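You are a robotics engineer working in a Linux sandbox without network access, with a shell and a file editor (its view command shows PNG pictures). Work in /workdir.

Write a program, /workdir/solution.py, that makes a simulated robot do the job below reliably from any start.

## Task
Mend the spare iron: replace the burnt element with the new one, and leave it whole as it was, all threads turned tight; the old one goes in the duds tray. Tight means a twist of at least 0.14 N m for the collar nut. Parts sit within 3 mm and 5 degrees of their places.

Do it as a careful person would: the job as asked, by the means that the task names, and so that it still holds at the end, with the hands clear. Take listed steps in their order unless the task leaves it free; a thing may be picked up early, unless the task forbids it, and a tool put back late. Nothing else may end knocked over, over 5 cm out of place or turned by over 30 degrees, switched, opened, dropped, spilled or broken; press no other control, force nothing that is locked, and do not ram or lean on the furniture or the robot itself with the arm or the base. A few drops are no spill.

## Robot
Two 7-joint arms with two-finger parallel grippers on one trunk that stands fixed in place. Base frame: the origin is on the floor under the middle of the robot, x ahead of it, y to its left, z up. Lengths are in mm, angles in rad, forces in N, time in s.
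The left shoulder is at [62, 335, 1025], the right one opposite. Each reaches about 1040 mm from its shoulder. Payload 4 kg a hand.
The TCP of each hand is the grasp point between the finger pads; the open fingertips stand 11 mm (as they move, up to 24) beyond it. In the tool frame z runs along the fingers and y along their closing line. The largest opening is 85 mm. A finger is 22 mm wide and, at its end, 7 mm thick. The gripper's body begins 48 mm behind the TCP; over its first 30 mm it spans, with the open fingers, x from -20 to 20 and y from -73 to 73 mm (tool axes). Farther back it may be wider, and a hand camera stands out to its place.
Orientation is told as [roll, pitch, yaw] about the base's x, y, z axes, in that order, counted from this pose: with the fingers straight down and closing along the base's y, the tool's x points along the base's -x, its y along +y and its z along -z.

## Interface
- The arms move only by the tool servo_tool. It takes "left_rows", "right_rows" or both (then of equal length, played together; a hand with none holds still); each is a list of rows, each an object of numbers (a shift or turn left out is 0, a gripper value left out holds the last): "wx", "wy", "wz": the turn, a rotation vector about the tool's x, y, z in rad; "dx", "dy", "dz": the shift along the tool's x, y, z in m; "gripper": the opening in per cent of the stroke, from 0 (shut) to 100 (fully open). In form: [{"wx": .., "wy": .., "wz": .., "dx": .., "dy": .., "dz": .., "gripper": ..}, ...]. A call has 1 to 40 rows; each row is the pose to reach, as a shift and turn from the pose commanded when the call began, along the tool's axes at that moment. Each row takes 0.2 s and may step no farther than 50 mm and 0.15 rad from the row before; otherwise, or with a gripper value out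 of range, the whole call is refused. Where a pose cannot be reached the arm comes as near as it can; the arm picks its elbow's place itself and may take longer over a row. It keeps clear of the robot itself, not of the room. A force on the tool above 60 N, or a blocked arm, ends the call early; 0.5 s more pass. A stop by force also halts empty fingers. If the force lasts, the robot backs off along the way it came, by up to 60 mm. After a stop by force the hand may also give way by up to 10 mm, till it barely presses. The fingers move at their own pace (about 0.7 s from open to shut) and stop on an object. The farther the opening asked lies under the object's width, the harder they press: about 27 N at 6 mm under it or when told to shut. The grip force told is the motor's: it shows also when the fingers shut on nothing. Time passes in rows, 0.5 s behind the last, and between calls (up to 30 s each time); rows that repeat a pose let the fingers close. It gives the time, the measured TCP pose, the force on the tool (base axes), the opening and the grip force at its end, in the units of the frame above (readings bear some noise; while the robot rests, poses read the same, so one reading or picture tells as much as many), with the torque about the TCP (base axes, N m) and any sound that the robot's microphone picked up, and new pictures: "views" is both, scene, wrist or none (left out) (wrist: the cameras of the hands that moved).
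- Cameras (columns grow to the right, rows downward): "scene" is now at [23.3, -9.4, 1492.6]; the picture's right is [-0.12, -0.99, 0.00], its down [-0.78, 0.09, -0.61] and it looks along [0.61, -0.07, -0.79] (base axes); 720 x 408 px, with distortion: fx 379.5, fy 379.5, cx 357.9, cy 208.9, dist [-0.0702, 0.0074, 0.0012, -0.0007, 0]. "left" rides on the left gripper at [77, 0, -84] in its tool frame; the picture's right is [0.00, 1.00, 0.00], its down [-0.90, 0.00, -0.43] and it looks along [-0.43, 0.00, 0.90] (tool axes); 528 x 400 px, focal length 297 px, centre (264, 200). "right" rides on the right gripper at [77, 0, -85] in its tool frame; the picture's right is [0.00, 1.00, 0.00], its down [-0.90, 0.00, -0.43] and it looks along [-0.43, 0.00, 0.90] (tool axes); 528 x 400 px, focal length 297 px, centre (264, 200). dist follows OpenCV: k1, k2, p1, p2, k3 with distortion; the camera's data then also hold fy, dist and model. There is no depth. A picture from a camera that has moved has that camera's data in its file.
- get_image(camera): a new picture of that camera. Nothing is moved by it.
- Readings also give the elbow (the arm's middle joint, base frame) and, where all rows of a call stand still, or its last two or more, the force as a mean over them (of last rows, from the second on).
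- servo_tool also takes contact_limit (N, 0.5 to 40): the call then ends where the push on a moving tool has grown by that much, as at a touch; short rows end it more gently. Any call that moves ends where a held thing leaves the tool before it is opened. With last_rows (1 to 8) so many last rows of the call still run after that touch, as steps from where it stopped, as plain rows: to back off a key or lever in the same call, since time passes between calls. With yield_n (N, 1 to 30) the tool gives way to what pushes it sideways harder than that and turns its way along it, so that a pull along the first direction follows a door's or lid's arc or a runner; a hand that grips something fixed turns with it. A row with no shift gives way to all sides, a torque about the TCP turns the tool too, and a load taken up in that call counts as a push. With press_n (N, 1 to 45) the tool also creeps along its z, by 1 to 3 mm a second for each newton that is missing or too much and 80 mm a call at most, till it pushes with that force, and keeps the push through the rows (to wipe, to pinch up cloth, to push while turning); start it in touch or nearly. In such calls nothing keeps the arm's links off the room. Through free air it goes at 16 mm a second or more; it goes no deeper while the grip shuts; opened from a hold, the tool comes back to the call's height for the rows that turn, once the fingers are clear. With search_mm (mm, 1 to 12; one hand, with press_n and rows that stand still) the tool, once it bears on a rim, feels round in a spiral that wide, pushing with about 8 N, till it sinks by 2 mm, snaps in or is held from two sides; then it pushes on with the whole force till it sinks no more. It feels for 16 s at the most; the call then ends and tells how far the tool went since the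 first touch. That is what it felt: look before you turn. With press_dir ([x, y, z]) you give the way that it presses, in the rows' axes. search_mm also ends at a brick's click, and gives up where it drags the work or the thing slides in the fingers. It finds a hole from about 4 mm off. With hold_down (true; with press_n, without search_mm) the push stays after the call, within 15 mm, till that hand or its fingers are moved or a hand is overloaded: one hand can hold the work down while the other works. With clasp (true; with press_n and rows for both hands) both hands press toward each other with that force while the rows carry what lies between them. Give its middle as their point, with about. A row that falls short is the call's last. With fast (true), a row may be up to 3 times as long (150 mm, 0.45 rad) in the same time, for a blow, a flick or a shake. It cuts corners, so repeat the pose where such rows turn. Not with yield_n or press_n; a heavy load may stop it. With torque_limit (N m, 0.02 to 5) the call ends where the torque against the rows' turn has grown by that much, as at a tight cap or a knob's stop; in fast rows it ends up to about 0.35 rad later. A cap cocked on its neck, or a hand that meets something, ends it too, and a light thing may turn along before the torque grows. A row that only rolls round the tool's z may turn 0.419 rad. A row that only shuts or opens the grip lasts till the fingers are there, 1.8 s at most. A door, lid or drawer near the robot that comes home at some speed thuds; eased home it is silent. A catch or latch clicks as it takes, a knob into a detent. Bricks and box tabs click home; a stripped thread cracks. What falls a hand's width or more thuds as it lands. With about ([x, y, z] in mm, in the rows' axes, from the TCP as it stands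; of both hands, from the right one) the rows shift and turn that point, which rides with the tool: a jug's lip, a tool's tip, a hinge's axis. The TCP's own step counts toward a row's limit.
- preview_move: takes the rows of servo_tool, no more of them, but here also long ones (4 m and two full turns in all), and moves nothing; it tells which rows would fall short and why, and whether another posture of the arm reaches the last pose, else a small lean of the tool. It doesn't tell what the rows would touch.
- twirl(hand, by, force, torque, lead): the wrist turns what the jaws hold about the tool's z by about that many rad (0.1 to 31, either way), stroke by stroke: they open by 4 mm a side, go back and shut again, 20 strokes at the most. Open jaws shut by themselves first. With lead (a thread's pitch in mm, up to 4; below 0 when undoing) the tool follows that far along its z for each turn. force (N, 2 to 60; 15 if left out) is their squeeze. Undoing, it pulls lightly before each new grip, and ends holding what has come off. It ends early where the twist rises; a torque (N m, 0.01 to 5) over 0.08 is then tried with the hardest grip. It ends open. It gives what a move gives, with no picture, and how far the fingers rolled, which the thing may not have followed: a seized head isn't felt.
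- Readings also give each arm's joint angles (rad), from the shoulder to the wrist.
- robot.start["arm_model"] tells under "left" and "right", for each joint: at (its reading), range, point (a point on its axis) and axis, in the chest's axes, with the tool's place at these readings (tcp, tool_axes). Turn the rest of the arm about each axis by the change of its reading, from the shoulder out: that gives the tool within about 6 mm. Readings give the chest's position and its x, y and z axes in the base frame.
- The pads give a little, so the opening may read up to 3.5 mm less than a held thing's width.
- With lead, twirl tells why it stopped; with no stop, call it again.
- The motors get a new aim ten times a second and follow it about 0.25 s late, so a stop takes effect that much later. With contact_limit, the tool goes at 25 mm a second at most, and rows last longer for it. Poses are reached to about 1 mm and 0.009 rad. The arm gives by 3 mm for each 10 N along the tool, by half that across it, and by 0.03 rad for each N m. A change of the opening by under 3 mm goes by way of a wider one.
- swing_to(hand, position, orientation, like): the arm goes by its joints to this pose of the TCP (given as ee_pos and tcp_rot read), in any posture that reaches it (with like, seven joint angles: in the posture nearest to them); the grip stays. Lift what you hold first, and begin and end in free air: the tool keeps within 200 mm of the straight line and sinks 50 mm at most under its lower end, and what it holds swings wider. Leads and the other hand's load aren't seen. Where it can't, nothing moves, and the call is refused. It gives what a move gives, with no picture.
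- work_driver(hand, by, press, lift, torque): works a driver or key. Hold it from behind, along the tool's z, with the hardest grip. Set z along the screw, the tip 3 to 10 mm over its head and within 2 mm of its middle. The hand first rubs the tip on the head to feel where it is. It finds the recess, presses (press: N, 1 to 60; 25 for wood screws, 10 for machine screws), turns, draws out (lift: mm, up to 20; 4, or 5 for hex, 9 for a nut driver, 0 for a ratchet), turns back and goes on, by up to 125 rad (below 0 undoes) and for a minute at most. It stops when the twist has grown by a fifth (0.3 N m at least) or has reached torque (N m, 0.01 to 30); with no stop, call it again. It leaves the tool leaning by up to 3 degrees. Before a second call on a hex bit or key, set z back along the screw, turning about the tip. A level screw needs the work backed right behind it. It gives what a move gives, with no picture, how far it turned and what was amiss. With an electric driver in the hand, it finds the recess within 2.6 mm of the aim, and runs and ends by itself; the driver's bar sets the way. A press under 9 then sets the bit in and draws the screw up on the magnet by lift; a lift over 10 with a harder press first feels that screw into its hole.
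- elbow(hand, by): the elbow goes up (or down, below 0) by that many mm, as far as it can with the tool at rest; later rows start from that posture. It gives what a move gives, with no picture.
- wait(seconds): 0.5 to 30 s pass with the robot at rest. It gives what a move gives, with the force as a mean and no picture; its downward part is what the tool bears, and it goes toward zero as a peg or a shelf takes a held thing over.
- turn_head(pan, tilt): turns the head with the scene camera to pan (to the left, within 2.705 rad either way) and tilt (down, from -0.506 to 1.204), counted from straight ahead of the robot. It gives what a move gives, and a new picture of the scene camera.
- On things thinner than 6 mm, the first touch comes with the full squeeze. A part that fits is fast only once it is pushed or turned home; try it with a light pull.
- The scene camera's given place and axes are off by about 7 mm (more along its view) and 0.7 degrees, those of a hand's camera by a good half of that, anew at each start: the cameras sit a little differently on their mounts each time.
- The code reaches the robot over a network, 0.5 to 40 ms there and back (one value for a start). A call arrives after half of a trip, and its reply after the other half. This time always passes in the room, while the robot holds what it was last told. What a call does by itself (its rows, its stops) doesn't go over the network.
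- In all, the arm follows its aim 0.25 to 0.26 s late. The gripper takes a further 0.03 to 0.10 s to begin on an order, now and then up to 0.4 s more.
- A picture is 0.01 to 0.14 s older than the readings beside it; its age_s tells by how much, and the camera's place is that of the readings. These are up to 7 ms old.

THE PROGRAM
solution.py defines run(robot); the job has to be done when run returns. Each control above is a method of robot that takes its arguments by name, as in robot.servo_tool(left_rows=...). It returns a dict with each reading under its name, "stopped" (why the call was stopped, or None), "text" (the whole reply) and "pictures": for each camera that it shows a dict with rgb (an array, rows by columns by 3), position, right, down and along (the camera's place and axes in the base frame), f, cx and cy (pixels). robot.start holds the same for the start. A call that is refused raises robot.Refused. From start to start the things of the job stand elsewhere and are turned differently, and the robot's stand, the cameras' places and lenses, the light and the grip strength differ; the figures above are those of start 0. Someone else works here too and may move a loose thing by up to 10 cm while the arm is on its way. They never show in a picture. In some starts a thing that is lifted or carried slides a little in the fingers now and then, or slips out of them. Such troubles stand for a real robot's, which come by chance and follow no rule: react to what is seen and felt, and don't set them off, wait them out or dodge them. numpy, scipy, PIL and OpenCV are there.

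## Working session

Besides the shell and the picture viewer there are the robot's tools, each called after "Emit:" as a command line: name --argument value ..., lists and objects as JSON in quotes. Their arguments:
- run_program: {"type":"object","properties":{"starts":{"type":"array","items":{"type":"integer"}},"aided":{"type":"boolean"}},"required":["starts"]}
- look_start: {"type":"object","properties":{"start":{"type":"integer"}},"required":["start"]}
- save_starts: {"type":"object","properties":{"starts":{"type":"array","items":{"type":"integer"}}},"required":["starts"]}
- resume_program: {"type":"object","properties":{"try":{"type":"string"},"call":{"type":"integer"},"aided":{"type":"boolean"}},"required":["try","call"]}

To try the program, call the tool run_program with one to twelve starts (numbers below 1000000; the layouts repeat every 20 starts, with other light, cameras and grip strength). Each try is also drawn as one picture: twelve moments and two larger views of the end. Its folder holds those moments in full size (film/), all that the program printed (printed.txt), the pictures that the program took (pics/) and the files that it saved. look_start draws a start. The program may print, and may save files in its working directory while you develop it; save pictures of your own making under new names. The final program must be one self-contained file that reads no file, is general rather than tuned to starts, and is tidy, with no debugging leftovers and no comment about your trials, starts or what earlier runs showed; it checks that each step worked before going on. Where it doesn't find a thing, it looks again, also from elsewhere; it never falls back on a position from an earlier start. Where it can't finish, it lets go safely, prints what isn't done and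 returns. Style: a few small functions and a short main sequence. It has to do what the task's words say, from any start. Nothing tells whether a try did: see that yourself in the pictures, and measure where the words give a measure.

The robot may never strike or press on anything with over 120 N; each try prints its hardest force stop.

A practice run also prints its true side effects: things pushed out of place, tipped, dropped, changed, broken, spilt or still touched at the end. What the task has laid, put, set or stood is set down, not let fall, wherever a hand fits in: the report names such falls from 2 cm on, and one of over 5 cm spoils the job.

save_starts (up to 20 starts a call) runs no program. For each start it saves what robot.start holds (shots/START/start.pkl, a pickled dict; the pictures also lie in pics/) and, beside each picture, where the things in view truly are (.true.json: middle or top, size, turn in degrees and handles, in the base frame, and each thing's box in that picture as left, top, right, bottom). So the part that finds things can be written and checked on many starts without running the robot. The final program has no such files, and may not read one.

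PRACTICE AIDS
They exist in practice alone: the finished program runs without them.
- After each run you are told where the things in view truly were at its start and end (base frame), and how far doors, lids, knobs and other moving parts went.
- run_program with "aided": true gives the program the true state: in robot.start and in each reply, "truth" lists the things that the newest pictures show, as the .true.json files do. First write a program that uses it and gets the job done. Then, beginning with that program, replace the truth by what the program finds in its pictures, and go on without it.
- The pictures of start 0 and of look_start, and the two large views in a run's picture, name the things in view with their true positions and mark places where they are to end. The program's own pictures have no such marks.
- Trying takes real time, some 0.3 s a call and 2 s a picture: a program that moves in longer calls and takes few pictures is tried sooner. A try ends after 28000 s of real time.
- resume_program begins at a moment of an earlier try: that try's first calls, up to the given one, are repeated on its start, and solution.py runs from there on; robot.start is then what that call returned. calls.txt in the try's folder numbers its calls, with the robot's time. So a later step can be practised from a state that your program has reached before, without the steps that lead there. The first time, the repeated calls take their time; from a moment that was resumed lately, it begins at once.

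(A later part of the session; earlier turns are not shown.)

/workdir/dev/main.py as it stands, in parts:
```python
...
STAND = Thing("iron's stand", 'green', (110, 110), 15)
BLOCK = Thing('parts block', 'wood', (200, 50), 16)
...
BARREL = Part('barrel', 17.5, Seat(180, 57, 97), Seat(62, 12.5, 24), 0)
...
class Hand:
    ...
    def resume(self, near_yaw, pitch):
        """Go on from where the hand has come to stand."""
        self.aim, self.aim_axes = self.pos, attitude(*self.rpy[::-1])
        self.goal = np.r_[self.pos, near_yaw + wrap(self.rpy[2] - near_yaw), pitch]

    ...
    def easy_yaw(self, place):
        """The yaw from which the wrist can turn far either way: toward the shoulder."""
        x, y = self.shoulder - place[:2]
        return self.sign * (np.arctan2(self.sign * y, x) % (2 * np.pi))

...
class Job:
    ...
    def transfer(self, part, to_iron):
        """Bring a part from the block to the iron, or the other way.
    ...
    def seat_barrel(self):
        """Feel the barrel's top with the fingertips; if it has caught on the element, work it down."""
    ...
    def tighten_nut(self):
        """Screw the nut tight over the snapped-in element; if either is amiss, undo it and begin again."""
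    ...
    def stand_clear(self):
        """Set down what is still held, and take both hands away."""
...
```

```bash
cd /workdir; cat dev/main.py
```

```text
"""Mend the spare iron: swap its burnt element for the new one and put it together again.

Lengths are in mm, angles in rad, forces in N. A hand's pose is [x, y, z, yaw, pitch], a thing's
place on the bench is [x, y, yaw], and the heights given here are counted from the bench top.
"""
import re
from collections import namedtuple
from contextlib import suppress

import cv2
import numpy as np
from scipy.ndimage import gaussian_filter1d
from scipy.optimize import least_squares
from scipy.spatial.transform import Rotation

Thing = namedtuple('Thing', 'name colour size top')
STAND = Thing("iron's stand", 'green', (110, 110), 15)
BLOCK = Thing('parts block', 'wood', (200, 50), 16)
TRAY = Thing('duds tray', 'yellow', (130, 90), 25)

# A seat: the height at which the seated part is gripped, how far above that the part lands
# if it is off centre, and how far it must rise to come clear.
Seat = namedtuple('Seat', 'grip rim depth')
Part = namedtuple('Part', 'name width on_iron on_block along_block')
BARREL = Part('barrel', 17.5, Seat(180, 57, 97), Seat(62, 12.5, 24), 0)
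BIT = Part('bit', 11.5, Seat(182, 44, 44), Seat(52, 18, 18), -40)
ELEMENT = Part('element', 6.4, Seat(175, 10, 10), Seat(57, 10, 10), -80)
FREE_STRETCH = 45                # along the block

NUT, NUT_TOP, BARREL_TOP, TIP = 133, 142, 196, 221
NUT_WIDTH, THREAD_PITCH, THREAD_TURNS = 32, 1.5, 3
TIGHT = 0.19                     # N m, with a margin over the 0.14 asked for
NUT_TILT, SWING = 0.52, 1.4      # the hand leans so that its palm clears the bit
HOVER, CARRY = 130, 320          # a part that has slid to the fingertips still clears the bit
USUAL_BENCH = 780.0              # only to aim the first looks; the true height is measured
PALM, FINGERTIPS = 48, 24        # behind and beyond the TCP
HAND_CAMERA, CAMERA_LEAN = (77, 0, -84), 0.444
EASY_POSTURE = [-0.5, 0.4, 0.0, 1.3, 0.0, 1.5, 1.9]


class Trouble(Exception):
    """A step did not work."""


class Slip(Trouble):
    """The held part has left the fingers."""


# ---------------------------------------------------------------- geometry

def wrap(angle):
    return (angle + np.pi) % (2 * np.pi) - np.pi


def in_line(yaw, near):
    """Of the two directions along a line, the one closer to `near`."""
    return near + wrap(2 * (yaw - near)) / 2


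def turned(points, yaw):
    return np.asarray(points, float) @ Rotation.from_euler('z', yaw).as_matrix().T


def placed(points, place):
    """Points of a thing's own frame, in the base frame."""
    return turned(points, place[2]) + [*place[:2], 0]


def grid(xs, ys, z):
    return np.stack(np.meshgrid(xs, ys, [z], indexing='ij'), -1)[:, :, 0]


def attitude(yaw, pitch=0.0, roll=0.0):
    return Rotation.from_euler('xyz', [roll, pitch, yaw]).as_matrix() @ np.diag([-1.0, 1.0, -1.0])


def pose(point, yaw, pitch=0.0, tool=(0, 0, 0)):
    """The hand's pose that brings the point `tool` of its own frame to `point`."""
    return np.r_[point - attitude(yaw, pitch) @ tool, yaw, pitch]


def raised(target, by):
    return target + [0, 0, by, 0, 0]


# ---------------------------------------------------------------- seeing

class View:
    """A picture with its camera; `mount` corrects the camera's place (mm) and axes (rad / 100)."""

    def __init__(self, picture, mount=np.zeros(6)):
        self.rgb = picture['rgb'].astype(np.float32) + 4
        glare = self.rgb[..., 0] > 254      # there red is clipped: guess it from green
        self.rgb[glare, 0] = np.maximum(self.rgb[glare, 0], 1.27 * self.rgb[glare, 1])
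        axes = np.array([picture[key] for key in ('right', 'down', 'along')], float).T
        self.origin = picture['position'] + axes @ mount[:3]
        self.axes = axes @ Rotation.from_rotvec(mount[3:] / 100).as_matrix()
        self.lens = np.array([[picture['f'], 0, picture['cx'] - 0.5],
                              [0, picture.get('fy', picture['f']), picture['cy'] - 0.5], [0, 0, 1]])
        self.dist = np.array(picture.get('dist', np.zeros(5)), float)
        self.hidden = np.zeros(self.rgb.shape[:2], bool)

    def sample(self, image, points):
        """The image's values where a table of points appears; NaN where they are out of sight."""
        local = (points - self.origin) @ self.axes
        flat = np.clip(local[..., :2] / np.maximum(local[..., 2:], 1.0), -1.6, 1.6)
        x, y, r2 = flat[..., :1], flat[..., 1:], (flat ** 2).sum(-1, keepdims=True)
        k1, k2, p1, p2, k3 = self.dist
        flat = flat * (1 + r2 * (k1 + r2 * (k2 + r2 * k3)) + 2 * (p1 * y + p2 * x)) + r2 * [p2, p1]
        pixels = (flat * np.diag(self.lens)[:2] + self.lens[:2, 2]).astype(np.float32)
        return cv2.remap(np.where(self.hidden, np.nan, image), pixels, None, cv2.INTER_LINEAR, borderValue=np.nan)

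    def on_plane(self, pixels, z):
        flat = cv2.undistortPoints(pixels.reshape(-1, 1, 2), self.lens, self.dist)[:, 0]
        rays = np.c_[flat, np.ones(len(flat))] @ self.axes.T
        return self.origin + rays * (z - self.origin[2]) / rays[:, 2:]

    def brightness(self):
        return np.log(self.rgb.mean(2))

    def warmth(self, cast=0.0):
        return (self.rgb[..., 0] - np.exp(cast) * self.rgb[..., 2]) / np.percentile(self.rgb, 80)

    def shade(self, colour):
        """How well each pixel has this colour (0 to 1), whatever the light and the colour cast."""
        ratios = -np.diff(np.log(self.rgb), axis=2)
        red, yellow = (ratios - np.median(ratios, (0, 1))).transpose(2, 0, 1)
        cast = np.median(ratios.sum(2))
        ramps = {'green': [(-red, 0.04, 0.14), (yellow, -0.25, -0.12)],
                 'blue': [(-yellow, 0.1, 0.25)],
                 'yellow': [(yellow, 0.3, 0.5)],
                 'wood': [(self.warmth(cast), 0.13, 0.45), (-yellow, -0.5, -0.38)]}[colour]
        return np.prod([np.clip((value - low) / (high - low), 0, 1) for value, low, high in ramps], 0)


def find_thing(view, thing, bench, around, reach):
    """The rough place of a thing within reach of a point, by its colour and size, or None."""
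    span, cell = np.arange(-reach - 100, reach + 100, 3.0), np.arange(-132, 133, 3.0)
    points = grid(span + around[0], span + around[1], bench + thing.top)
    from_above = view.sample(view.shade(thing.colour), points)
    layers = np.dstack([np.nan_to_num(from_above), np.isfinite(from_above)])

    def mean_in(area):
        total, share = cv2.filter2D(layers, -1, area / area.sum()).transpose(2, 0, 1)
        return total / np.maximum(share, 0.6)

    bonus = np.where(np.linalg.norm(points[..., :2] - around[:2], axis=-1) < reach, 0.0, -1.0)
    if thing is STAND:      # the iron's blue handle tells it from other green things
        bonus += 0.3 * np.nan_to_num(view.sample(view.shade('blue'), points + [0, 0, 85]))
    best, place = 0.45, None
    for yaw in np.arange(-np.pi / 2, np.pi / 2, 0.05):
        beyond = (np.abs(turned(grid(cell, cell, 0), -yaw)[..., :2]) - np.divide(thing.size, 2)).max(-1)
        score = mean_in(beyond < 0) - mean_in((beyond >= 0) & (beyond < 18)) + bonus
        if score.max() > best:
            best, place = score.max(), np.r_[points.reshape(-1, 3)[score.argmax(), :2], yaw]
    return place


def ring(radius, z, darker=1):
    """Edge points of a circle, each with the direction to its darker side (1: outward, -1: inward)."""
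    angles = np.linspace(0, 2 * np.pi, 48, endpoint=False)
    outward = np.c_[np.cos(angles), np.sin(angles), 0 * angles]
    return np.c_[radius * outward + [0, 0, z], darker * outward]


def rectangle(size, z):
    """Edge points of a rectangle, each with its outward direction."""
    edges = []
    for side in range(4):
        out, half = size[side % 2] / 2, size[1 - side % 2] / 2
        edges += [turned([[out, offset, z], [1, 0, 0]], side * np.pi / 2).ravel()
                  for offset in np.arange(3 - half, half - 2.9, 2.0)]
    return np.array(edges)


def seek_rings(views, rings, around, reach):
    """Of all places within reach, the one at which most of the rings' points lie on edges."""
    span = np.arange(-reach, reach + 1.0)
    centres = grid(span + around[0], span + around[1], 0).reshape(-1, 1, 3)
    points, across = centres + rings[:, :3], 1.3 * rings[:, 3:]
    falls = np.hstack([view.sample(view.brightness(), points - across)
                       - view.sample(view.brightness(), points + across) for view in views])
    return centres[np.nansum(np.tanh(falls / 0.25), 1).argmax(), 0]


def fit_outline(views, image, outline, place, slack=1.0):
    """Draw an outline onto the edges next to it; gives its place and which of its points lie on one."""
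    for reach in slack * np.array([4.0, 2.5, 1.5]):
        arms, normals = turned(outline[:, :3], place[2]), turned(outline[:, 3:], place[2])
        steps = np.arange(-reach - 2, reach + 2.01, 0.1)
        probes = placed(outline[:, :3], place)[:, None] + steps[:, None] * normals[:, None]
        profiles = np.vstack([view.sample(image(view), probes) for view in views])
        falls = -12.5 * gaussian_filter1d(profiles, 5, axis=1, order=1)[:, 20:-20]
        offsets, sharp = steps[20:-20][falls.argmax(1)], falls.max(1) > 0.06
        slopes = np.tile(np.c_[normals[:, :2], np.cross(arms, normals)[:, 2] / 100], (len(views), 1))
        shift = least_squares(lambda s: np.r_[(slopes @ s - offsets)[sharp], 0.1 * s], np.zeros(3),
                              loss='cauchy', f_scale=reach / 6).x
        place = place + shift * [1, 1, 0.01]
    return place, sharp & (np.abs(slopes @ shift - offsets) < slack)


def match_pictures(pictures):
    """For each two pictures, the pixels at which both show the same speck."""
    sift = cv2.SIFT_create(contrastThreshold=0.012)
    found = [sift.detectAndCompute(cv2.cvtColor(p['rgb'], cv2.COLOR_RGB2GRAY), None) for p in pictures]
    matches = []
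    for i, j in zip(*np.triu_indices(len(pictures), 1)):
        pairs = cv2.BFMatcher().knnMatch(found[i][1], found[j][1], k=2)
        pixels = [(found[i][0][m.queryIdx].pt, found[j][0][m.trainIdx].pt)
                  for m, second in pairs if m.distance < 0.8 * second.distance]
        if len(pixels) > 10:
            matches.append((i, j, *(np.array(pixels) - 0.25).transpose(1, 0, 2)))
    if not matches:
        raise Trouble('the hand camera shows too little of the bench')
    return matches


def calibrate(pictures, matches, bench, trust):
    """The camera mount and bench height at which the bench's specks agree in all the pictures."""
    def gaps(guess):
        views = [View(picture, guess[:6]) for picture in pictures]
        return np.vstack([views[i].on_plane(a, guess[6]) - views[j].on_plane(b, guess[6])
                          for i, j, a, b in matches])[:, :2]

    guess = np.r_[np.zeros(6), bench]
    for limit in (30, 6, 2.5, 1.5):
        near = np.linalg.norm(gaps(guess), axis=1) < limit
        guess = least_squares(
            lambda g: np.r_[gaps(g)[near].ravel(), g[:6] / 10, np.full(trust, g[6] - bench)],
            guess, loss='cauchy', f_scale=limit / 4).x
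    return guess[:6], guess[6]


# ---------------------------------------------------------------- moving

class Hand:
    """One arm. Its moves return False where they were stopped or fell short."""

    def __init__(self, robot, side):
        self.robot, self.side, self.sign = robot, side, 1 if side == 'left' else -1
        self.shoulder = np.array([62, 335 * self.sign])
        self.aside = pose([450, 560 * self.sign, USUAL_BENCH + 320], 1.8 * self.sign)
        self.mount, self.holding, self.last_sound = np.zeros(6), None, None
        self.read(robot.start)
        self.resume(0.0, self.rpy[1])

    def read(self, reply):
        self.pos, self.rpy, self.force, self.torque, self.width, self.joints = (
            np.array(reply[f'{self.side}_{key}'], float)
            for key in ('ee_pos', 'tcp_rot', 'contact_force', 'wrist_torque', 'gripper_width', 'joint angles'))
        self.listen(reply)

    def listen(self, reply):
        for line in re.findall('heard.*', reply['text']):
            self.last_sound = [self.last_sound, *re.findall('snap|pop', line)][-1]

    def resume(self, near_yaw, pitch):
        """Go on from where the hand has come to stand."""
        self.aim, self.aim_axes = self.pos, attitude(*self.rpy[::-1])
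        self.goal = np.r_[self.pos, near_yaw + wrap(self.rpy[2] - near_yaw), pitch]

    def row(self, target, opening):
        shift = (target[:3] - self.aim) @ self.aim_axes / 1000
        turn = Rotation.from_matrix(self.aim_axes.T @ attitude(*target[3:])).as_rotvec()
        row = dict(zip(('dx', 'dy', 'dz', 'wx', 'wy', 'wz'), np.r_[shift, turn].tolist()))
        return row if opening is None else dict(row, gripper=float(opening / 0.85))

    def play(self, path, opening=None, **options):
        for start in range(0, len(path), 40):
            part = path[start:start + 40]
            rows = {f'{self.side}_rows': [self.row(target, opening) for target in part]}
            reply = self.robot.servo_tool(**rows, **options)
            self.read(reply)
            done = not (reply['stopped'] or 'out of reach' in reply['text'] or 'press_n' in options)
            if done:
                self.goal, self.aim, self.aim_axes = part[-1], part[-1][:3], attitude(*part[-1][3:])
            else:
                nearest = min([self.goal, *part], key=lambda target: np.abs(
                    attitude(*target[3:]) - attitude(*self.rpy[::-1])).sum())
                self.resume(nearest[3], self.rpy[1] if np.ptp([self.goal[4], part[-1][4]]) else nearest[4])
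            if self.holding and (self.width < self.holding.width - 3.5 or 'left the tool' in reply['text']):
                name, self.holding = self.holding.name, None
                raise Slip(f'the {name} slipped out of the fingers')
            if not done:
                return False
        return True

    def move(self, *targets, step=30.0, **options):
        path = [self.goal]
        for target in targets:
            way = target - path[-1]
            count = max(1, np.linalg.norm(way[:3]) / step, np.linalg.norm(way[3:]) / 0.13)
            path += list(np.linspace(path[-1], target, int(np.ceil(count)) + 1)[1:])
        return self.play(path[1:], **options)

    def at_height(self, z):
        return np.r_[self.goal[:2], z, self.goal[3:]]

    def in_reach(self, target):
        """The target, lowered as far as it takes for the arm to hold the hand upright there."""
        far = np.hypot(*(target[:2] - self.shoulder))
        return np.r_[target[:2], min(target[2], 715 + np.sqrt(max(725 ** 2 - far ** 2, 0))), target[3:]]

    def travel(self, target, height, **options):
        """Up to the height, across, and down to the target; where a joint binds, by way of a fresh posture."""
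        for again in range(3):
            shoulder_turned_over = self.joints[1] < -0.25
            if again == 2 or shoulder_turned_over and not self.holding:
                self.unwind()
                height = max(height, self.aside[2])
            up = self.in_reach(self.at_height(max(height, self.goal[2])))
< truncated lines 312-431 >
...)
        if not any(self.measure_iron(skew) for skew in (0.0, 0.2, -0.2)):
            raise Trouble("the iron's axis cannot be made out")
        view = self.look_from_above(self.left, BLOCK)
        top = self.bench + BLOCK.top
        place, _ = fit_outline([view], View.warmth, rectangle(BLOCK.size, top), self.places[BLOCK])
        spots = grid([ELEMENT.along_block, -ELEMENT.along_block], [-1, 0, 1], top)
        element, empty_hole = view.sample(view.brightness(), placed(spots, place)).mean(1)
        if element < empty_hole:
            self.places[BLOCK][2] += np.pi

    def measure_iron(self, skew):
        """Calibrate the left camera on the bench, find the iron's axis with it, and feel its height."""
        hand = self.left
        self.look_from_above(hand, STAND)
        yaw, pictures = hand.easy_yaw(self.places[STAND]) + skew, []
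        for target in (self.on_iron(270, yaw - 1.3), self.on_iron(370, yaw - 1.3, CAMERA_LEAN, HAND_CAMERA),
                       self.on_iron(330, yaw, CAMERA_LEAN, HAND_CAMERA),
                       self.on_iron(370, yaw + 1.3, CAMERA_LEAN, HAND_CAMERA), self.on_iron(270, yaw)):
            hand.travel(target, self.bench + TIP + 25)
            pictures.append(hand.picture())
        matches = match_pictures(pictures)
        for trust in (0, 2000):
            hand.mount, self.bench = calibrate(pictures, matches, self.bench, trust)
            views = [View(picture, hand.mount) for picture in pictures[1:4]]
            rings = np.vstack([ring(8.5, self.bench + BARREL_TOP), ring(4.4, self.bench + BARREL_TOP, -1),
                               ring(15.2, self.bench + NUT_TOP, -1)])
            rough = seek_rings(views, rings, self.places[STAND], 30)
            place, on_edge = fit_outline(views, View.brightness, rings, rough)
            if on_edge.mean() < 0.5:
                return False
            self.places[STAND] = place
            if not trust:
                self.bench = self.touch_tip() - TIP
        return True

    def over_iron(self, height):
        """Bring the left hand over the iron; gives its pose at that height on the iron's axis."""
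        target = self.on_iron(height, self.left.yaw_along(self.places[BLOCK]))
        self.left.travel(raised(target, CARRY - height), self.bench + CARRY)
        return target

    def over_block(self, part):
        """Bring the left hand over the part's seat on the block; gives its pose on the part seated there."""
        def hover(place):
            return pose(placed([part.along_block, 0, self.bench + HOVER], place), self.left.yaw_along(place))
        return raised(self.approach(self.left, BLOCK, hover, 1.0), part.on_block.grip - HOVER)

    def touch_tip(self):
        """Press lightly on the bit's tip with the palm; gives the tip's height."""
        hand, target = self.left, self.over_iron(TIP - PALM)
        hand.move(raised(target, 50), opening=50)
        if hand.lower(raised(target, 6), 22, step=5) and hand.lower(raised(target, -8), 14, step=0.7):
            raise Trouble('the bit is not where it should be')
        hand.play([hand.goal] * 8, press_n=4)
        tip = hand.pos[2] + PALM
        hand.lift(15, step=3)
        return tip

    def grasp(self, hand, part, target):
        """From above, grip a part at the target pose."""
        hand.grip(part.width + 18)
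        if hand.lower(raised(target, 9), 60, force=4, step=5) and hand.lower(target, 3, force=4):
            if abs(hand.grip(0) - part.width) < 2.5:
                hand.holding = part
                return True
            hand.release()
        return False

    def take(self, hand, part, seat, target):
        """Grip a seated part and draw it out."""
        if not self.grasp(hand, part, target):
            return False
        if hand.lift(15, step=3, contact_limit=20):
            return hand.lift(seat.depth, step=6)
        hand.release()
        return False

    def insert(self, seat, target, press):
        """From above, lower the held part onto its seat, feeling round where it catches, and let go."""
        hand, snaps = self.left, seat is ELEMENT.on_iron
        if snaps:
            hand.last_sound = None
        if hand.lower(raised(target, seat.depth + 8), 50, step=4):
            hand.lower(raised(target, seat.depth + 2), 2)
        for _ in range(4):
            hand.lower(hand.at_height(target[2] - 8), 12)
            sunk = hand.pos[2] < target[2] + 0.7 * seat.rim
            if sunk:
                hand.lift(-7, step=1, contact_limit=press)
            if hand.last_sound == 'snap' if snaps else sunk:
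                hand.release()
                hand.lift(60, step=15)
                return True
            hand.play([hand.goal] * 3, press_n=press, search_mm=4)
        hand.lift(seat.depth + 15, step=6)
        return False

    def put_on_block(self, part):
        """Land on the seat's rim first: that shows that it is there, and how far the part has slid."""
        hand, seat = self.left, part.on_block

        def attempt():
            target = self.over_block(part)
            beside = pose(target[:3], target[3], tool=(0, 4, 0))
            hand.move(np.r_[beside[:2], hand.goal[2:]])
            if hand.lower(raised(beside, seat.rim - 12), 25):
                return False
            slid = hand.pos[2] - target[2] - seat.rim
            hand.lift(seat.depth - seat.rim + 8, step=4)
            return self.insert(seat, raised(target, slid), 6)

        insist(f'the {part.name} does not go on the block', attempt)

    def pick(self, part, from_iron):
        if from_iron:
            return self.take(self.left, part, part.on_iron, self.over_iron(part.on_iron.grip))
        return self.take(self.left, part, part.on_block, self.over_block(part))

    def transfer(self, part, to_iron):
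        """Bring a part from the block to the iron, or the other way.

        One that will not go on the iron is put back and gripped anew. One that slips out is
        sought on the seat that the hand is over.
        """
        on_iron = not to_iron
        for _ in range(4):
            try:
                insist(f'the {part.name} cannot be picked up', lambda: self.pick(part, on_iron))
                if to_iron and self.insert(part.on_iron, self.over_iron(part.on_iron.grip), 10):
                    return
                self.put_on_block(part)
                on_iron = False
                if not to_iron:
                    return
            except Slip as why:
                print(f'Trying again: {why}.')
                on_iron = np.hypot(*(self.left.pos[:2] - self.places[STAND][:2])) < 40
        raise Trouble(f'the {part.name} does not go on its seat')

    def seat_barrel(self):
        """Feel the barrel's top with the fingertips; if it has caught on the element, work it down."""
        hand = self.left
        for _ in range(5):
            target = self.over_iron(BARREL_TOP + FINGERTIPS)
            hand.move(raised(target, 30), opening=13)
            if hand.lower(raised(target, -6), 18, step=2):
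                raise Trouble('the barrel is not on the iron')
            rise = hand.pos[2] - target[2]
            hand.lift(10)
            if rise < 5:
                return
            if self.grasp(hand, BARREL, raised(target, BARREL.on_iron.grip + rise - BARREL_TOP - FINGERTIPS)):
                hand.play([hand.goal] * 3, press_n=10, search_mm=3)
                hand.release()
        raise Trouble('the barrel does not go home')

    def press_home(self):
        """Where the element was heard to pop loose, a push on the bit snaps it back into its socket."""
        for _ in range(6):
            if self.left.last_sound != 'snap':
                self.touch_tip()
        return self.left.last_sound == 'snap'

    def discard_element(self):
        """Grip the burnt element aslant from the side, so that it can be laid nearly flat in the tray."""
        hand = self.right
        self.left.park(self.bench)
        target = self.on_iron(172, hand.easy_yaw(self.places[STAND]) + 1.1, np.pi / 4, (0, 0, 12))

        def pull():
            hand.travel(raised(target, 60), self.bench + CARRY)
            return self.take(hand, ELEMENT, ELEMENT.on_iron, target)

        def hover(place):
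            yaw = hand.yaw_along(place)
            return pose(placed([-14, 0, self.bench + 160], [*place[:2], yaw]), yaw, -0.4, (0, 0, 12))

        def lay():
            hand.lower(raised(self.approach(hand, TRAY, hover, 3.0), -145), 70, step=4)
            return hand.pos[2] < self.bench + 48

        for _ in range(3):
            with suppress(Slip):
                insist('the burnt element cannot be picked up', pull)
                insist('the burnt element does not go into the tray', lay)
            hand.release()
            hand.move(raised(hand.goal, 95), np.r_[raised(hand.goal, 135)[:4], 0], step=15)
            if self.dud_in_tray():
                return hand.park(self.bench)
        raise Trouble('the burnt element is not seen in the tray')

    def dud_in_tray(self):
        view = self.look_from_above(self.right, TRAY)
        spots = placed(grid(np.arange(-48, 49), np.arange(-28, 29), self.bench + 8), self.places[TRAY])
        floor = view.sample(view.brightness(), spots)
        return (floor < np.nanmedian(floor) - 0.45).sum() >= 120

    def at_nut(self, turns_undone, yaw):
        height = NUT + THREAD_PITCH * turns_undone
        return self.on_iron(height, yaw, NUT_TILT, (0, 0, 14))

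    def reach_nut(self, turns_undone, yaw):
        target = self.at_nut(turns_undone, yaw)
        self.left.travel(raised(target, 22), self.bench + CARRY, opening=50)
        if not self.left.move(target, step=5, contact_limit=5):
            raise Trouble('something is in the way of the collar nut')

    def grip_nut(self, squeeze=6):
        if abs(self.left.grip(NUT_WIDTH - squeeze) - NUT_WIDTH + 1) > 3.5:
            raise Trouble('the collar nut is not between the fingers')

    def swing(self, turns_undone, yaw, **options):
        """Turn the leaning hand round the iron's axis."""
        start = self.left.goal[3]
        yaws = np.linspace(start, yaw, int(np.ceil(abs(yaw - start) / 0.14)) + 2)[1:]
        return self.left.play([self.at_nut(turns_undone, y) for y in yaws], **options)

    def leave_nut(self):
        self.left.grip(50)
        self.left.move(self.left.at_height(self.bench + TIP + 40))

    def undo_nut(self):
        hand, middle = self.left, self.left.easy_yaw(self.places[STAND])
        self.reach_nut(0, middle - SWING)
        for turns in np.arange(SWING / np.pi, 2 * THREAD_TURNS, SWING / np.pi):
            undone = min(turns, THREAD_TURNS)
            self.grip_nut()
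            self.swing(undone, middle + SWING)
            if turns > THREAD_TURNS:
                on_nut = hand.goal
                free = hand.move(raised(on_nut, 5), step=1, contact_limit=6)
                hand.move(on_nut, step=2)
                if free:
                    return self.leave_nut()
            hand.grip(NUT_WIDTH + 12)
            self.swing(undone, middle - SWING)
        raise Trouble('the collar nut does not come free')

    def cinch(self, turns_undone):
        """Turn on in small steps; True once the twist about the iron's axis has read tight three times."""
        hand, twists = self.left, []
        for yaw in hand.goal[3] - 0.04 * np.arange(1, 11):
            hand.play([self.at_nut(turns_undone, yaw)] * 3)
            lever = np.r_[hand.pos[:2] - self.places[STAND][:2], 0] / 1000
            twists.append((hand.torque + np.cross(lever, hand.force))[2])
            if np.sum(np.array(twists[1:]) > TIGHT) >= 3:
                return True
        return False

    def run_nut_down(self):
        """Screw the nut on; True if it came tight, and only at the end of its thread."""
        hand, middle = self.left, self.left.easy_yaw(self.places[STAND])
        self.reach_nut(THREAD_TURNS, middle + SWING)
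        turns, squeeze, tight = 0.0, 6, False
        while not tight and turns < 2 * THREAD_TURNS:
            undone = max(THREAD_TURNS - turns - 0.8, -0.3)
            self.swing(undone + 0.5, middle + SWING)
            self.grip_nut(squeeze)
            if not self.swing(undone, middle - SWING, torque_limit=0.08 if turns > THREAD_TURNS - 1 else 0.2):
                tight, squeeze = self.cinch(undone), min(squeeze + 2, 12)
            turns += max(middle + SWING - hand.goal[3], 0.4) / (2 * np.pi)
            hand.grip(NUT_WIDTH + 12)
        self.leave_nut()
        return tight and turns > THREAD_TURNS - 0.3

    def tighten_nut(self):
        """Screw the nut tight over the snapped-in element; if either is amiss, undo it and begin again."""
        for again in range(3):
            if again:
                self.undo_nut()
                self.seat_barrel()
            self.press_home()
            if self.run_nut_down() and self.press_home():
                return
        raise Trouble('the collar nut does not come tight with the element home')

    def stand_clear(self):
        """Set down what is still held, and take both hands away."""
        for hand, thing, along in ((self.left, BLOCK, FREE_STRETCH), (self.right, TRAY, 0)):
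            try:
                if hand.holding:
                    place = self.places[thing]
                    point = placed([along, 0, self.bench + HOVER], place)
                    hand.travel(pose(point, hand.yaw_along(place)), self.bench + CARRY)
                    hand.lower(hand.at_height(self.bench), 70, step=4)
                hand.release()
                hand.park(self.bench)
            except (Trouble, self.robot.Refused) as why:
                print(f'The {hand.side} hand is not clear: {why}.')


def insist(complaint, attempt, times=3):
    if not any(attempt() for _ in range(times)):
        raise Trouble(complaint)


def run(robot):
    job = Job(robot)
    steps = [('find the iron, the parts block and the duds tray', job.survey),
             ('undo the collar nut', job.undo_nut),
             ('take off the barrel with its nut', lambda: job.transfer(BARREL, to_iron=False)),
             ('take off the bit', lambda: job.transfer(BIT, to_iron=False)),
             ('put the burnt element in the duds tray', job.discard_element),
             ('fit the new element', lambda: job.transfer(ELEMENT, to_iron=True)),
             ('put the bit back', lambda: job.transfer(BIT, to_iron=True)),
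             ('press the bit home', job.press_home),
             ('put the barrel back', lambda: job.transfer(BARREL, to_iron=True)),
             ('seat the barrel', job.seat_barrel),
             ('tighten the collar nut', job.tighten_nut)]
    try:
        while steps:
            steps[0][1]()
            steps.pop(0)
        print('The iron is mended.')
    except (Trouble, robot.Refused) as why:
        print(f'Stopped: {why}. Not done: {"; ".join(name for name, _ in steps)}.')
    job.stand_clear()
```

```bash
cd /workdir; sed -n 305,435p dev/main.py; cat dev/x7.py; cat dev/x9.py
```

```text
        """Up to the height, across, and down to the target; where a joint binds, by way of a fresh posture."""
        for again in range(3):
            shoulder_turned_over = self.joints[1] < -0.25
            if again == 2 or shoulder_turned_over and not self.holding:
                self.unwind()
                height = max(height, self.aside[2])
            up = self.in_reach(self.at_height(max(height, self.goal[2])))
            across = self.in_reach(raised(target, max(0, height - target[2])))
            if self.move(up, across, self.in_reach(target), **options):
                return
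        raise Trouble(f'the {self.side} hand cannot get to {target[:3].round()}')

    def unwind(self):
        """Go aside, and there take up a posture that leaves every joint room to turn."""
        self.move(self.in_reach(self.at_height(self.aside[2])), self.aside)
        with suppress(self.robot.Refused):
            self.read(self.robot.swing_to(hand=self.side, position=self.aside[:3].tolist(),
                                          orientation=[0, 0, self.aside[3]], like=EASY_POSTURE))
            self.resume(self.aside[3], 0.0)

    def lower(self, target, leg, force=2.5, step=3.0):
        """Go down in short legs, steering out the arm's play after each; False at a touch."""
        legs = int(max(1, np.ceil(abs(target[2] - self.goal[2]) / leg)))
        for z in np.linspace(self.goal[2], target[2], legs + 1)[1:]:
            if not self.move(raised(target, z - target[2]), step=step, contact_limit=force):
                return False
            self.aim = self.aim + np.r_[0.7 * (self.pos - self.goal[:3])[:2], 0]
        return True

    def lift(self, by, **options):
        return self.move(raised(self.goal, by), **options)

    def grip(self, opening):
        self.play([self.goal], opening)
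        return self.width

    def release(self):
        self.holding = None
        self.grip(min(self.width + 16, 85))

    def park(self, bench):
        self.travel(self.aside, bench + CARRY)

    def easy_yaw(self, place):
        """The yaw from which the wrist can turn far either way: toward the shoulder."""
        x, y = self.shoulder - place[:2]
        return self.sign * (np.arctan2(self.sign * y, x) % (2 * np.pi))

    def yaw_along(self, place):
        return in_line(place[2], self.easy_yaw(place))

    def picture(self):
        self.play([self.goal])
        reply = self.robot.get_image(camera=self.side)
        self.listen(reply)
        return reply['pictures'][self.side]

    def view(self):
        view = View(self.picture(), self.mount)
        view.hidden[235:] = True                            # the fingers
        view.hidden[178:, 225:303] |= bool(self.holding)    # and what they hold
        return view


# ---------------------------------------------------------------- the job

class Job:
    def __init__(self, robot):
        self.robot, self.left, self.right = robot, Hand(robot, 'left'), Hand(robot, 'right')
        self.bench, self.places = USUAL_BENCH, {}

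    def on_iron(self, height, yaw, *lean):
        return pose([*self.places[STAND][:2], self.bench + height], yaw, *lean)

    def spot(self, view, thing, around, reach):
        """Note where the view shows a thing, keeping its ends apart; False if it does not show it."""
        place = find_thing(view, thing, self.bench, np.array(around), reach)
        if place is not None:
            self.places[thing] = np.r_[place[:2], in_line(place[2], self.places.get(thing, place)[2])]
        return place is not None

    def look_round(self, thing):
        """Find a thing with the head camera; failing that, with the hands away and the head turned."""
        area = ((450, 0), 450) if thing is STAND else (self.places[STAND], 350)
        if self.spot(View(self.robot.get_image(camera='scene')['pictures']['scene']), thing, *area):
            return
        self.right.park(self.bench)
        self.left.park(self.bench)
        for pan in (0.0, 0.5, -0.5):
            if self.spot(View(self.robot.turn_head(pan=pan, tilt=0.95)['pictures']['scene']), thing, *area):
                return
        raise Trouble(f'the {thing.name} is not to be seen')

    def look_from_above(self, hand, thing):
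        """Bring the hand over a thing, wherever it lies now, and return the view from there."""
        for _ in range(5):
            before = self.places[thing]
            yaw = hand.easy_yaw(before) if thing is STAND else hand.yaw_along(before)
            hand.travel(pose([*before[:2], self.bench + CARRY], yaw), self.bench + CARRY)
            view = hand.view()
            if not self.spot(view, thing, before, 130):
                self.look_round(thing)
            elif np.linalg.norm((self.places[thing] - before)[:2]) < 15:
                return view
        raise Trouble(f'the {thing.name} cannot be made out')

    def approach(self, hand, thing, hover, slack):
        """Go to the pose hover(place) over a loose thing, and make sure that it has stayed there."""
        outline = rectangle(thing.size, self.bench + thing.top)
        ends = np.abs(outline[:, 3]) > 0.5
        for _ in range(4):
            view = self.look_from_above(hand, thing)
            place, on_edge = fit_outline([view], View.warmth, outline, self.places[thing], slack)
            if on_edge[ends].sum() < 12 or on_edge[~ends].sum() < 50:
                self.look_round(thing)
                continue
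            self.places[thing] = place
            hand.travel(hover(place), self.bench + HOVER)
            again, on_edge = fit_outline([hand.view()], View.warmth, outline[~ends], place, slack)
            if on_edge.sum() > 40 and np.linalg.norm(again[:2] - place[:2]) < 2.5 * slack:
                return hover(place)
        raise Trouble(f'the {thing.name} cannot be placed exactly')

    def survey(self):
        for thing in (STAND, BLOCK, TRAY):
            self.look_round(thing)
        self.right.park(self.bench)
        if not any(self.measure_iron(skew) for skew in (0.0, 0.2, -0.2)):
            raise Trouble("the iron's axis cannot be made out")
        view = self.look_from_above(self.left, BLOCK)
        top = self.bench + BLOCK.top

def _run(robot):
    job = Job(robot); hand = job.left
    hand.resume(3.2, 0.0); home = hand.goal.copy()
    last = {}
    f = robot.servo_tool
    def g(**kw):
        r = f(**kw); last.update({t['name']: t for t in r['truth']}); last['r'] = r; return r
    robot.servo_tool = g
    def state():
        return '%s z%.0f/%.0f/%.0f F%.1f' % (np.round(np.array(last['steel barrel']['centre'][:2]) - hand.pos[:2]), last['steel barrel']['centre'][2], last['collar nut']['centre'][2], last['iron parts block']['centre'][2], hand.force[2])
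    for k in range(30):
        hand.lift(15, step=3, contact_limit=20); a = state(); rel = hand.pos[2] - last['steel barrel']['centre'][2]
        hand.lift(6, step=6); b = state(); rel2 = hand.pos[2] - last['steel barrel']['centre'][2]
        if max(rel, rel2) > 17.5: print(k, last['r']['clock'], 'SLID %.0f %.0f' % (rel, rel2), a, '|', b, 'w', hand.width)
        for _ in range(3):
            hand.lower(raised(home, -3), 8)
            if last['steel barrel']['centre'][2] < 829: break
            hand.play([hand.goal] * 3, press_n=5, search_mm=3)
        hand.grip(35); home[:2] = last['steel barrel']['centre'][:2]; hand.move(home); hand.grip(0)
    print('end', state())

def _run(robot):
    job = Job(robot); hand = job.left
    hand.resume(3.2, 0.0); home = hand.goal.copy()
    last = {}
    f = robot.servo_tool
    def g(**kw):
        r = f(**kw); last.update({t['name']: t for t in r['truth']}); last['r'] = r; return r
    robot.servo_tool = g
    def state():
        return '%s z%.0f/%.0f/%.0f F%.1f' % (np.round(np.array(last['steel barrel']['centre'][:2]) - hand.pos[:2]), last['steel barrel']['centre'][2], last['collar nut']['centre'][2], last['iron parts block']['centre'][2], hand.force[2])
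    def full():
        b, n, k = (last[x] for x in ('steel barrel', 'collar nut', 'iron parts block'))
        return 'h%.1f b%s t%s n%s t%s k%s t%s F%s w%.1f' % (hand.pos[2] - home[2], np.round(np.array(b['centre']) - [*k['centre'][:2], 827]), b['tilt'], np.round(np.array(n['centre']) - [*k['centre'][:2], 805]), n['tilt'], k['centre'][2], k['tilt'], hand.force, hand.width)
    events = 0
    for k in range(45):
        hand.lift(6, step=3); trace = [full()]; rel = hand.pos[2] - last['steel barrel']['centre'][2]; slid = 0
        for _ in range(8):
            hand.lift(2, step=3); trace.append(full())
            slid = hand.pos[2] - last['steel barrel']['centre'][2] - rel
            if slid > 2.5: break
        if slid > 2.5 and events < 4 or k == 0: events += k > 0; print(k, 'slid', round(slid)); print('\n'.join(trace[-3:] if k else trace[2:7]))
        for _ in range(3):
            hand.lower(raised(home, -3), 30)
            if last['steel barrel']['centre'][2] < 829: break
            hand.play([hand.goal] * 3, press_n=5, search_mm=3)
        hand.grip(35); home[:2] = np.array(last['steel barrel']['centre'][:2]) + np.random.uniform(-1, 1, 2); hand.move(home); hand.grip(0)
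    print('end', state())
```

```bash
cd /workdir; cat dev/dbg.py; cat dev/ends.py; cat dev/sum.sh; ls runs | tail -15
```

```text
# ======== DEBUG (development only)
import pickle as _pk, traceback as _tb
_N = [0]
_Q = {'left': [], 'right': []}
_LOG = []
def _log(*a):
    _LOG.append(f'[{_N[0]}] ' + ' '.join(str(np.round(x, 2)) if isinstance(x, (np.ndarray, float)) else str(x) for x in a))
_HANDS, _PREV, _REL = [], {}, {}
_hi = Hand.__init__
def _h(s, *a): _hi(s, *a); _HANDS.append(s)
Hand.__init__ = _h
def _watch(r):
    if 'left_ee_pos' not in r: return
    for t in r.get('truth') or []:
        n = t['name']
        if n in ('collar nut', 'solid-core lead') or 'centre' not in t: continue
        c = np.array(t['centre'], float); key = np.r_[c, t.get('tilt', 0)]
        H = [h for h in _HANDS if h.holding and n.endswith(h.holding.name) and (n == 'burnt element') == (h.side == 'right')]
        if H:
            h = H[0]; pos = np.array(r[h.side + '_ee_pos']); R = attitude(*r[h.side + '_tcp_rot'][::-1])
            rel = np.r_[R.T @ (c - pos), t['tilt'] * (h.side == 'left')]
            if n in _REL and np.abs(rel - _REL[n]).max() > 2.4:
                _log('!! IN HAND', n, _REL[n], '->', rel, 'w', r[h.side + '_gripper_width'], 'at', pos); _REL[n] = rel
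            if n not in _REL: _log('   held', n, rel)
            _REL.setdefault(n, rel); _PREV[n] = key
        else:
            _REL.pop(n, None)
            if n in _PREV and np.abs(key - _PREV[n]).max() > 5.5:
                _log('!! MOVED', n, _PREV[n], '->', key, 'left', np.array(r.get('left_ee_pos', 0)), 'right', np.array(r.get('right_ee_pos', 0))); _PREV[n] = key
            _PREV.setdefault(n, key)
def _wrapcall(robot, name):
    f = getattr(robot, name)
    def g(**kw):
        _N[0] += 1
        try: r = f(**kw)
        except robot.Refused as e: _log('!! REFUSED', name, str(e)[:200]); raise
        extra = [l.split('; the commanded')[0] for l in r['text'].split('\n') if not l.startswith(('left_', 'right_', 'clock', 'chest', 'head', 'left joints', 'right joints'))]
        extra = [e for e in extra if e.strip()]
        side = 'right' if 'right_rows' in kw else 'left'
        if name == 'servo_tool' and extra:
            _log('t=%s' % r['clock'], side[0], np.array(r[side + '_ee_pos']), 'w', r[side + '_gripper_width'], r[side + '_gripper_force'], ' | '.join(extra).replace('stopped in row 3 (left hand): it sank and bears again, or is held from two sides', 'sank').replace('the left tool went since the first touch', 'went').replace('the force on the tool changed by as much as was asked', 'touch').replace('stopped in row ', 'r').replace(' (left hand):', '')[:240])
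        _watch(r)
        if name == 'swing_to': _log('!! SWING', kw['hand'], np.array(_Q[kw['hand']][-1:]), '->', np.array(r[kw['hand'] + '_joint angles']), r['stopped'])
        for sd in _Q:
            if sd + '_joint angles' in r: _Q[sd].append(r[sd + '_joint angles'])
        if r.get('pictures'):
            for cam, P in r['pictures'].items():
                _pk.dump(dict(P=P, truth=r.get('truth')), open('p%03d_%s.pkl' % (_N[0], cam), 'wb'))
        return r
    return g
class _Robot:
    def __init__(s, robot):
        s.start, s.Refused = robot.start, robot.Refused
        for n in ('servo_tool', 'get_image', 'turn_head', 'swing_to'): setattr(s, n, _wrapcall(robot, n))
def _trace(cls, name, after=lambda s, r: ()):
    f = getattr(cls, name)
    def g(s, *a, **kw):
        r = f(s, *a, **kw)
        _log(name, *[x.name for x in a if hasattr(x, 'name')], '->', r if not isinstance(r, View) else '', *after(s, r))
        return r
    setattr(cls, name, g)
_trace(Job, 'look_round', lambda s, r: list(s.places.values())); _trace(Job, 'approach'); _trace(Job, 'touch_tip'); _trace(Job, 'cinch'); _trace(Job, 'run_nut_down'); _trace(Job, 'undo_nut')
_trace(Job, 'measure_iron', lambda s, r: (s.places[STAND], s.bench, s.left.mount))
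_trace(Job, 'survey', lambda s, r: (s.places[BLOCK], s.places[TRAY]))
_trace(Job, 'take', lambda s, r: (s.left.width, s.right.width)); _trace(Job, 'insert', lambda s, r: (s.left.last_sound,)); _trace(Job, 'discard_element'); _trace(Job, 'seat_barrel'); _trace(Job, 'put_on_block')
_fo = fit_outline
def fit_outline(views, image, outline, place, *a):
    p, e = _fo(views, image, outline, place, *a)
    ends = np.tile(np.abs(outline[:, 3]) > 0.5, len(views))
    _log('   fit', p, 'moved', p - place, 'ends', e[ends].sum(), 'sides', e[~ends].sum(), 'of', len(e))
    return p, e
_play = Hand.play
def _p(s, path, opening=None, **o):
    r = _play(s, path, opening, **o)
    if len(path) == 3 and path[0] is path[1] and not o: _log('   twist', s.torque, s.force)
    return r
Hand.play = _p
_run = run
def run(robot):
    np.set_printoptions(suppress=True, linewidth=200)
    try: _run(_Robot(robot))
    except Exception as e: _LOG.append(_tb.format_exc()); print('CRASH', repr(e))
    for sd, q in _Q.items(): _log('JOINTS', sd, np.min(q or [0], 0), np.max(q or [0], 0))
    open('log.txt', 'w').write('\n'.join(_LOG) + '\n')
"""usage: ends.py NNN -> /tmp/ends.png: the work area at the first (top) and last (bottom) film moment of each try"""
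import glob, sys, json, re, numpy as np, cv2
tiles=[]
for d in sorted(glob.glob(f'runs/{sys.argv[1]}_start*')):
    fs=sorted(glob.glob(d+'/film/*.png')); a,b=cv2.imread(fs[0]),cv2.imread(fs[-1])
    h=cv2.cvtColor(b,cv2.COLOR_BGR2HSV); m=((h[...,0]>18)&(h[...,0]<32)&(h[...,1]>150)&(h[...,2]>90)).astype(np.uint8)
    n,l,st,c=cv2.connectedComponentsWithStats(cv2.morphologyEx(m,cv2.MORPH_CLOSE,np.ones((5,5)))); x,y=c[1+st[1:,4].argmax()].astype(int)
    t=cv2.resize(b[max(y-75,0):y+35, max(x-115,0):x+35],(375,275),interpolation=cv2.INTER_CUBIC)
    cv2.putText(t,d.split('start')[1],(5,22),0,0.7,(255,255,255),2); tiles.append(t)
while len(tiles)%4: tiles.append(tiles[0]*0)
cv2.imwrite('/tmp/ends.png',np.vstack([np.hstack(tiles[i:i+4]) for i in range(0,len(tiles),4)]))
#!/bin/bash
# usage: dev/sum.sh 019  -> unusual lines of every try of that batch
for d in runs/$1_start*; do echo "== $d: $(head -c 200 $d/printed.txt | tr '\n' ' ')"
grep -E '!!|False|went|reach|thud|Error|crack|blocked|left the tool|leaves' $d/log.txt | grep -v 'MOVED burnt element.* 7[89][0-9]\. .*left' | sed 's/ left \[.*right \[.*//; s/  */ /g' | cut -c1-170 | head -${2:-8}
done
034_start112
034_start113
034_start114
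034_start115
034_start116
034_start117
034_start118
034_start119
035_start112
036_start112
037_start112
038_start112
039_start112
040_start102
041_start112
```

```bash
cd /workdir
cat dev/x6.py; sed -n 214,228p runs/034_start112/calls.txt | cut -c1-200; echo; cat runs/035_start112/printed.txt | head -40; cat dev/x5.py
```

```text
def _run(robot):
    job = Job(robot); hand = job.left
    job.bench = 779.9; job.places = {STAND: np.array([450, 95, 0.0]), BLOCK: np.array([439, 245, 0.07])}
    hand.resume(hand.easy_yaw(job.places[STAND]), 0.0); hand.last_sound = 'snap'; hand.mount = np.zeros(6)
    _pick = job.pick; first = [1]
    def pick(part, from_iron):
        if not first: return _pick(part, from_iron)
        first.pop(); hand.holding = BARREL
        hand.lift(15, step=3, contact_limit=20); return hand.lift(24, step=6)
    job.pick = pick
    job.transfer(BARREL, True); job.seat_barrel(); job.tighten_nut(); job.stand_clear(); print('done')
214 361.1 s servo_tool
215 364.0 s servo_tool
216 364.7 s servo_tool
217 365.5 s servo_tool
218 366.2 s servo_tool
219 367.3 s servo_tool
220 368.9 s servo_tool
221 370.2 s servo_tool
222 373.3 s servo_tool
223 374.7 s servo_tool
224 375.4 s servo_tool
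225 376.1 s servo_tool
226 376.9 s servo_tool
227 378.2 s servo_tool
228 379.7 s servo_tool

start 367.3 [439.7, 243.3, 841.3] w 17.4 34.4 F [-0.3, 0.3, 0.3] None ('barrel', [440.0, 243.0, 827.0], 0) ('ar nut', [440.0, 244.0, 805.0], 0) (' block', [440.0, 244.0, 797.0], 0)
 368.9 [440.5, 243.7, 856.5] w 17.0 34.2 F [-1.2, -0.3, -0.8] None ('barrel', [439.0, 244.0, 831.0], 2) ('ar nut', [440.0, 244.0, 805.0], 0) (' block', [440.0, 244.0, 797.0], 0)
 370.2 [440.5, 243.7, 880.4] w 17.0 34.7 F [0.3, 0.4, -1.9] None ('barrel', [438.0, 243.0, 830.0], 1) ('ar nut', [439.0, 243.0, 805.0], 0) (' block', [439.0, 243.0, 797.0], 0)
 373.3 [450.4, 94.7, 1079.2] w 17.0 34.9 F [-0.4, 1.3, -0.6] None ('barrel', [448.0, 95.0, 1029.0], 1) ('ar nut', [448.0, 95.0, 998.0], 9) (' block', [439.0, 243.0, 797.0], 0)
 374.6 [449.9, 94.7, 1064.6] w 17.0 35.0 F [0.3, 2.1, 1.3] None ('barrel', [447.0, 95.0, 1014.0], 1) ('ar nut', [447.0, 96.0, 984.0], 9) (' block', [439.0, 243.0, 797.0], 0)
 375.4 [450.5, 94.9, 1062.5] w 17.0 34.7 F [-1.1, 2.7, 0.5] None ('barrel', [448.0, 95.0, 1012.0], 1) ('ar nut', [448.0, 96.0, 984.0], 8) (' block', [439.0, 243.0, 797.0], 0)
 376.1 [450.5, 95.2, 1060.9] w 17.0 34.2 F [-0.8, 0.7, 0.4] None ('barrel', [448.0, 95.0, 1010.0], 1) ('ar nut', [448.0, 96.0, 984.0], 7) (' block', [439.0, 243.0, 797.0], 0)
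 376.9 [448.9, 94.6, 1058.6] w 17.0 35.2 F [-1.0, 2.3, 0.6] None ('barrel', [446.0, 95.0, 1008.0], 1) ('ar nut', [446.0, 95.0, 984.0], 7) (' block', [439.0, 243.0, 797.0], 0)
 378.1 [450.4, 95.4, 1054.3] w 17.0 35.4 F [-0.8, 1.9, 1.0] stopped in row 4 (left hand): the force on the tool changed by as much as was asked; the commanded pose now lies on the row's line, as far along as the tool got ('barrel', [447.0, 95.0, 1004.0], 1) ('ar nut', [447.0, 97.0, 985.0], 4) (' block', [439.0, 243.0, 797.0], 0)

import random, time
random.seed(time.time())
_ap = Job.approach
def _a(s, hand, thing, hover, slack):
    a = random.uniform(0, 6.28); s.places[thing] = s.places[thing] + [100 * np.cos(a), 100 * np.sin(a), random.uniform(-.4, .4)]
    _log('PERTURB', thing.name, s.places[thing])
    return _ap(s, hand, thing, hover, slack)
Job.approach = _a
_gr = Job.grasp
def _g(s, hand, part, target):
    d = random.choice([6, 10, 14]); _log('HIGH', part.name, d)
    return _gr(s, hand, part, raised(target, d))
Job.grasp = _g
```

```bash
cd /workdir; python dev/ends.py 034; ls runs/034_start112 runs/034_start112/pics | head -60
```

```text
runs/034_start112:
calls.txt
film
film.png
pics
printed.txt
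solution.py

runs/034_start112/pics:
000_left.json
000_left.png
000_right.json
000_right.png
000_scene.json
000_scene.png
001_scene.json
001_scene.png
002_scene.json
002_scene.png
003_scene.json
003_scene.png
009_left.json
009_left.png
012_left.json
012_left.png
016_left.json
016_left.png
019_left.json
019_left.png
023_left.json
023_left.png
026_left.json
026_left.png
039_left.json
039_left.png
100_left.json
100_left.png
103_left.json
103_left.png
135_left.json
135_left.png
138_left.json
138_left.png
170_right.json
170_right.png
173_right.json
173_right.png
182_right.json
182_right.png
187_left.json
187_left.png
190_left.json
190_left.png
216_left.json
216_left.png
219_left.json
219_left.png
247_left.json
247_left.png
250_left.json
```

View /tmp/ends.png

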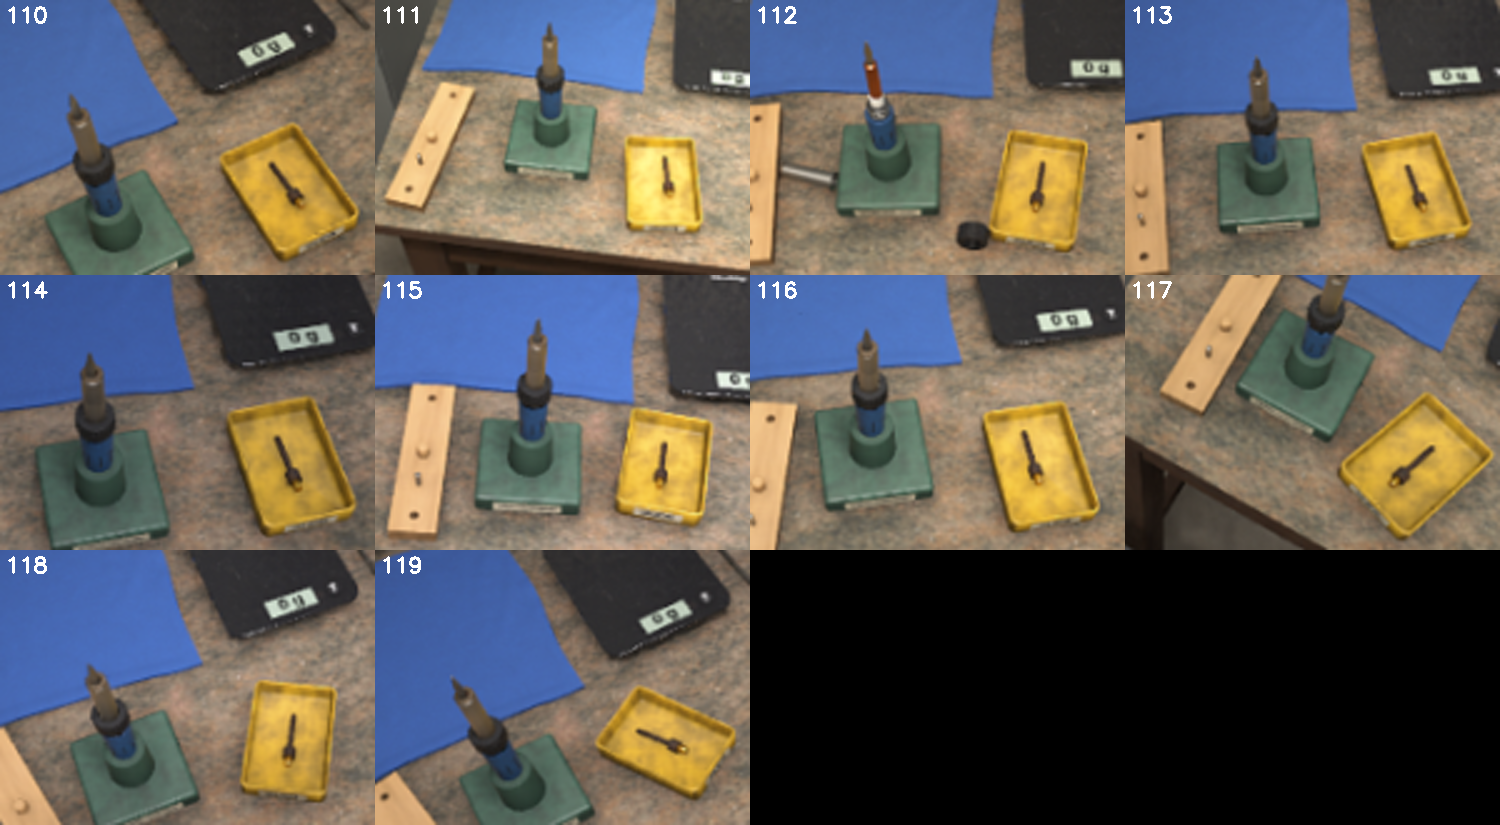

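```bash
cd /workdir; cat > dev/x10.py <<'E'

def _run(robot):
    job = Job(robot); hand = job.left
    job.bench = 779.9; job.places = {STAND: np.array([450, 95, 0.0]), BLOCK: np.array([439, 245, 0.07])}
    hand.resume(hand.easy_yaw(job.places[STAND]), 0.0); hand.last_sound = 'snap'; hand.mount = np.zeros(6)
    _pick = job.pick; first = [1]
    def pick(part, from_iron):
        if not first: return _pick(part, from_iron)
        first.pop(); hand.holding = BARREL
        print('resumed at', hand.pos, [(t['name'], t['centre']) for t in robot.start.get('truth', []) if 'barrel' in t['name']])
        return True
    job.pick = pick
    job.transfer(BARREL, True); job.seat_barrel(); job.tighten_nut(); job.stand_clear(); print('done')
E
cat dev/main.py dev/dbg.py dev/x10.py > solution.py
```

```text
(no output)
```

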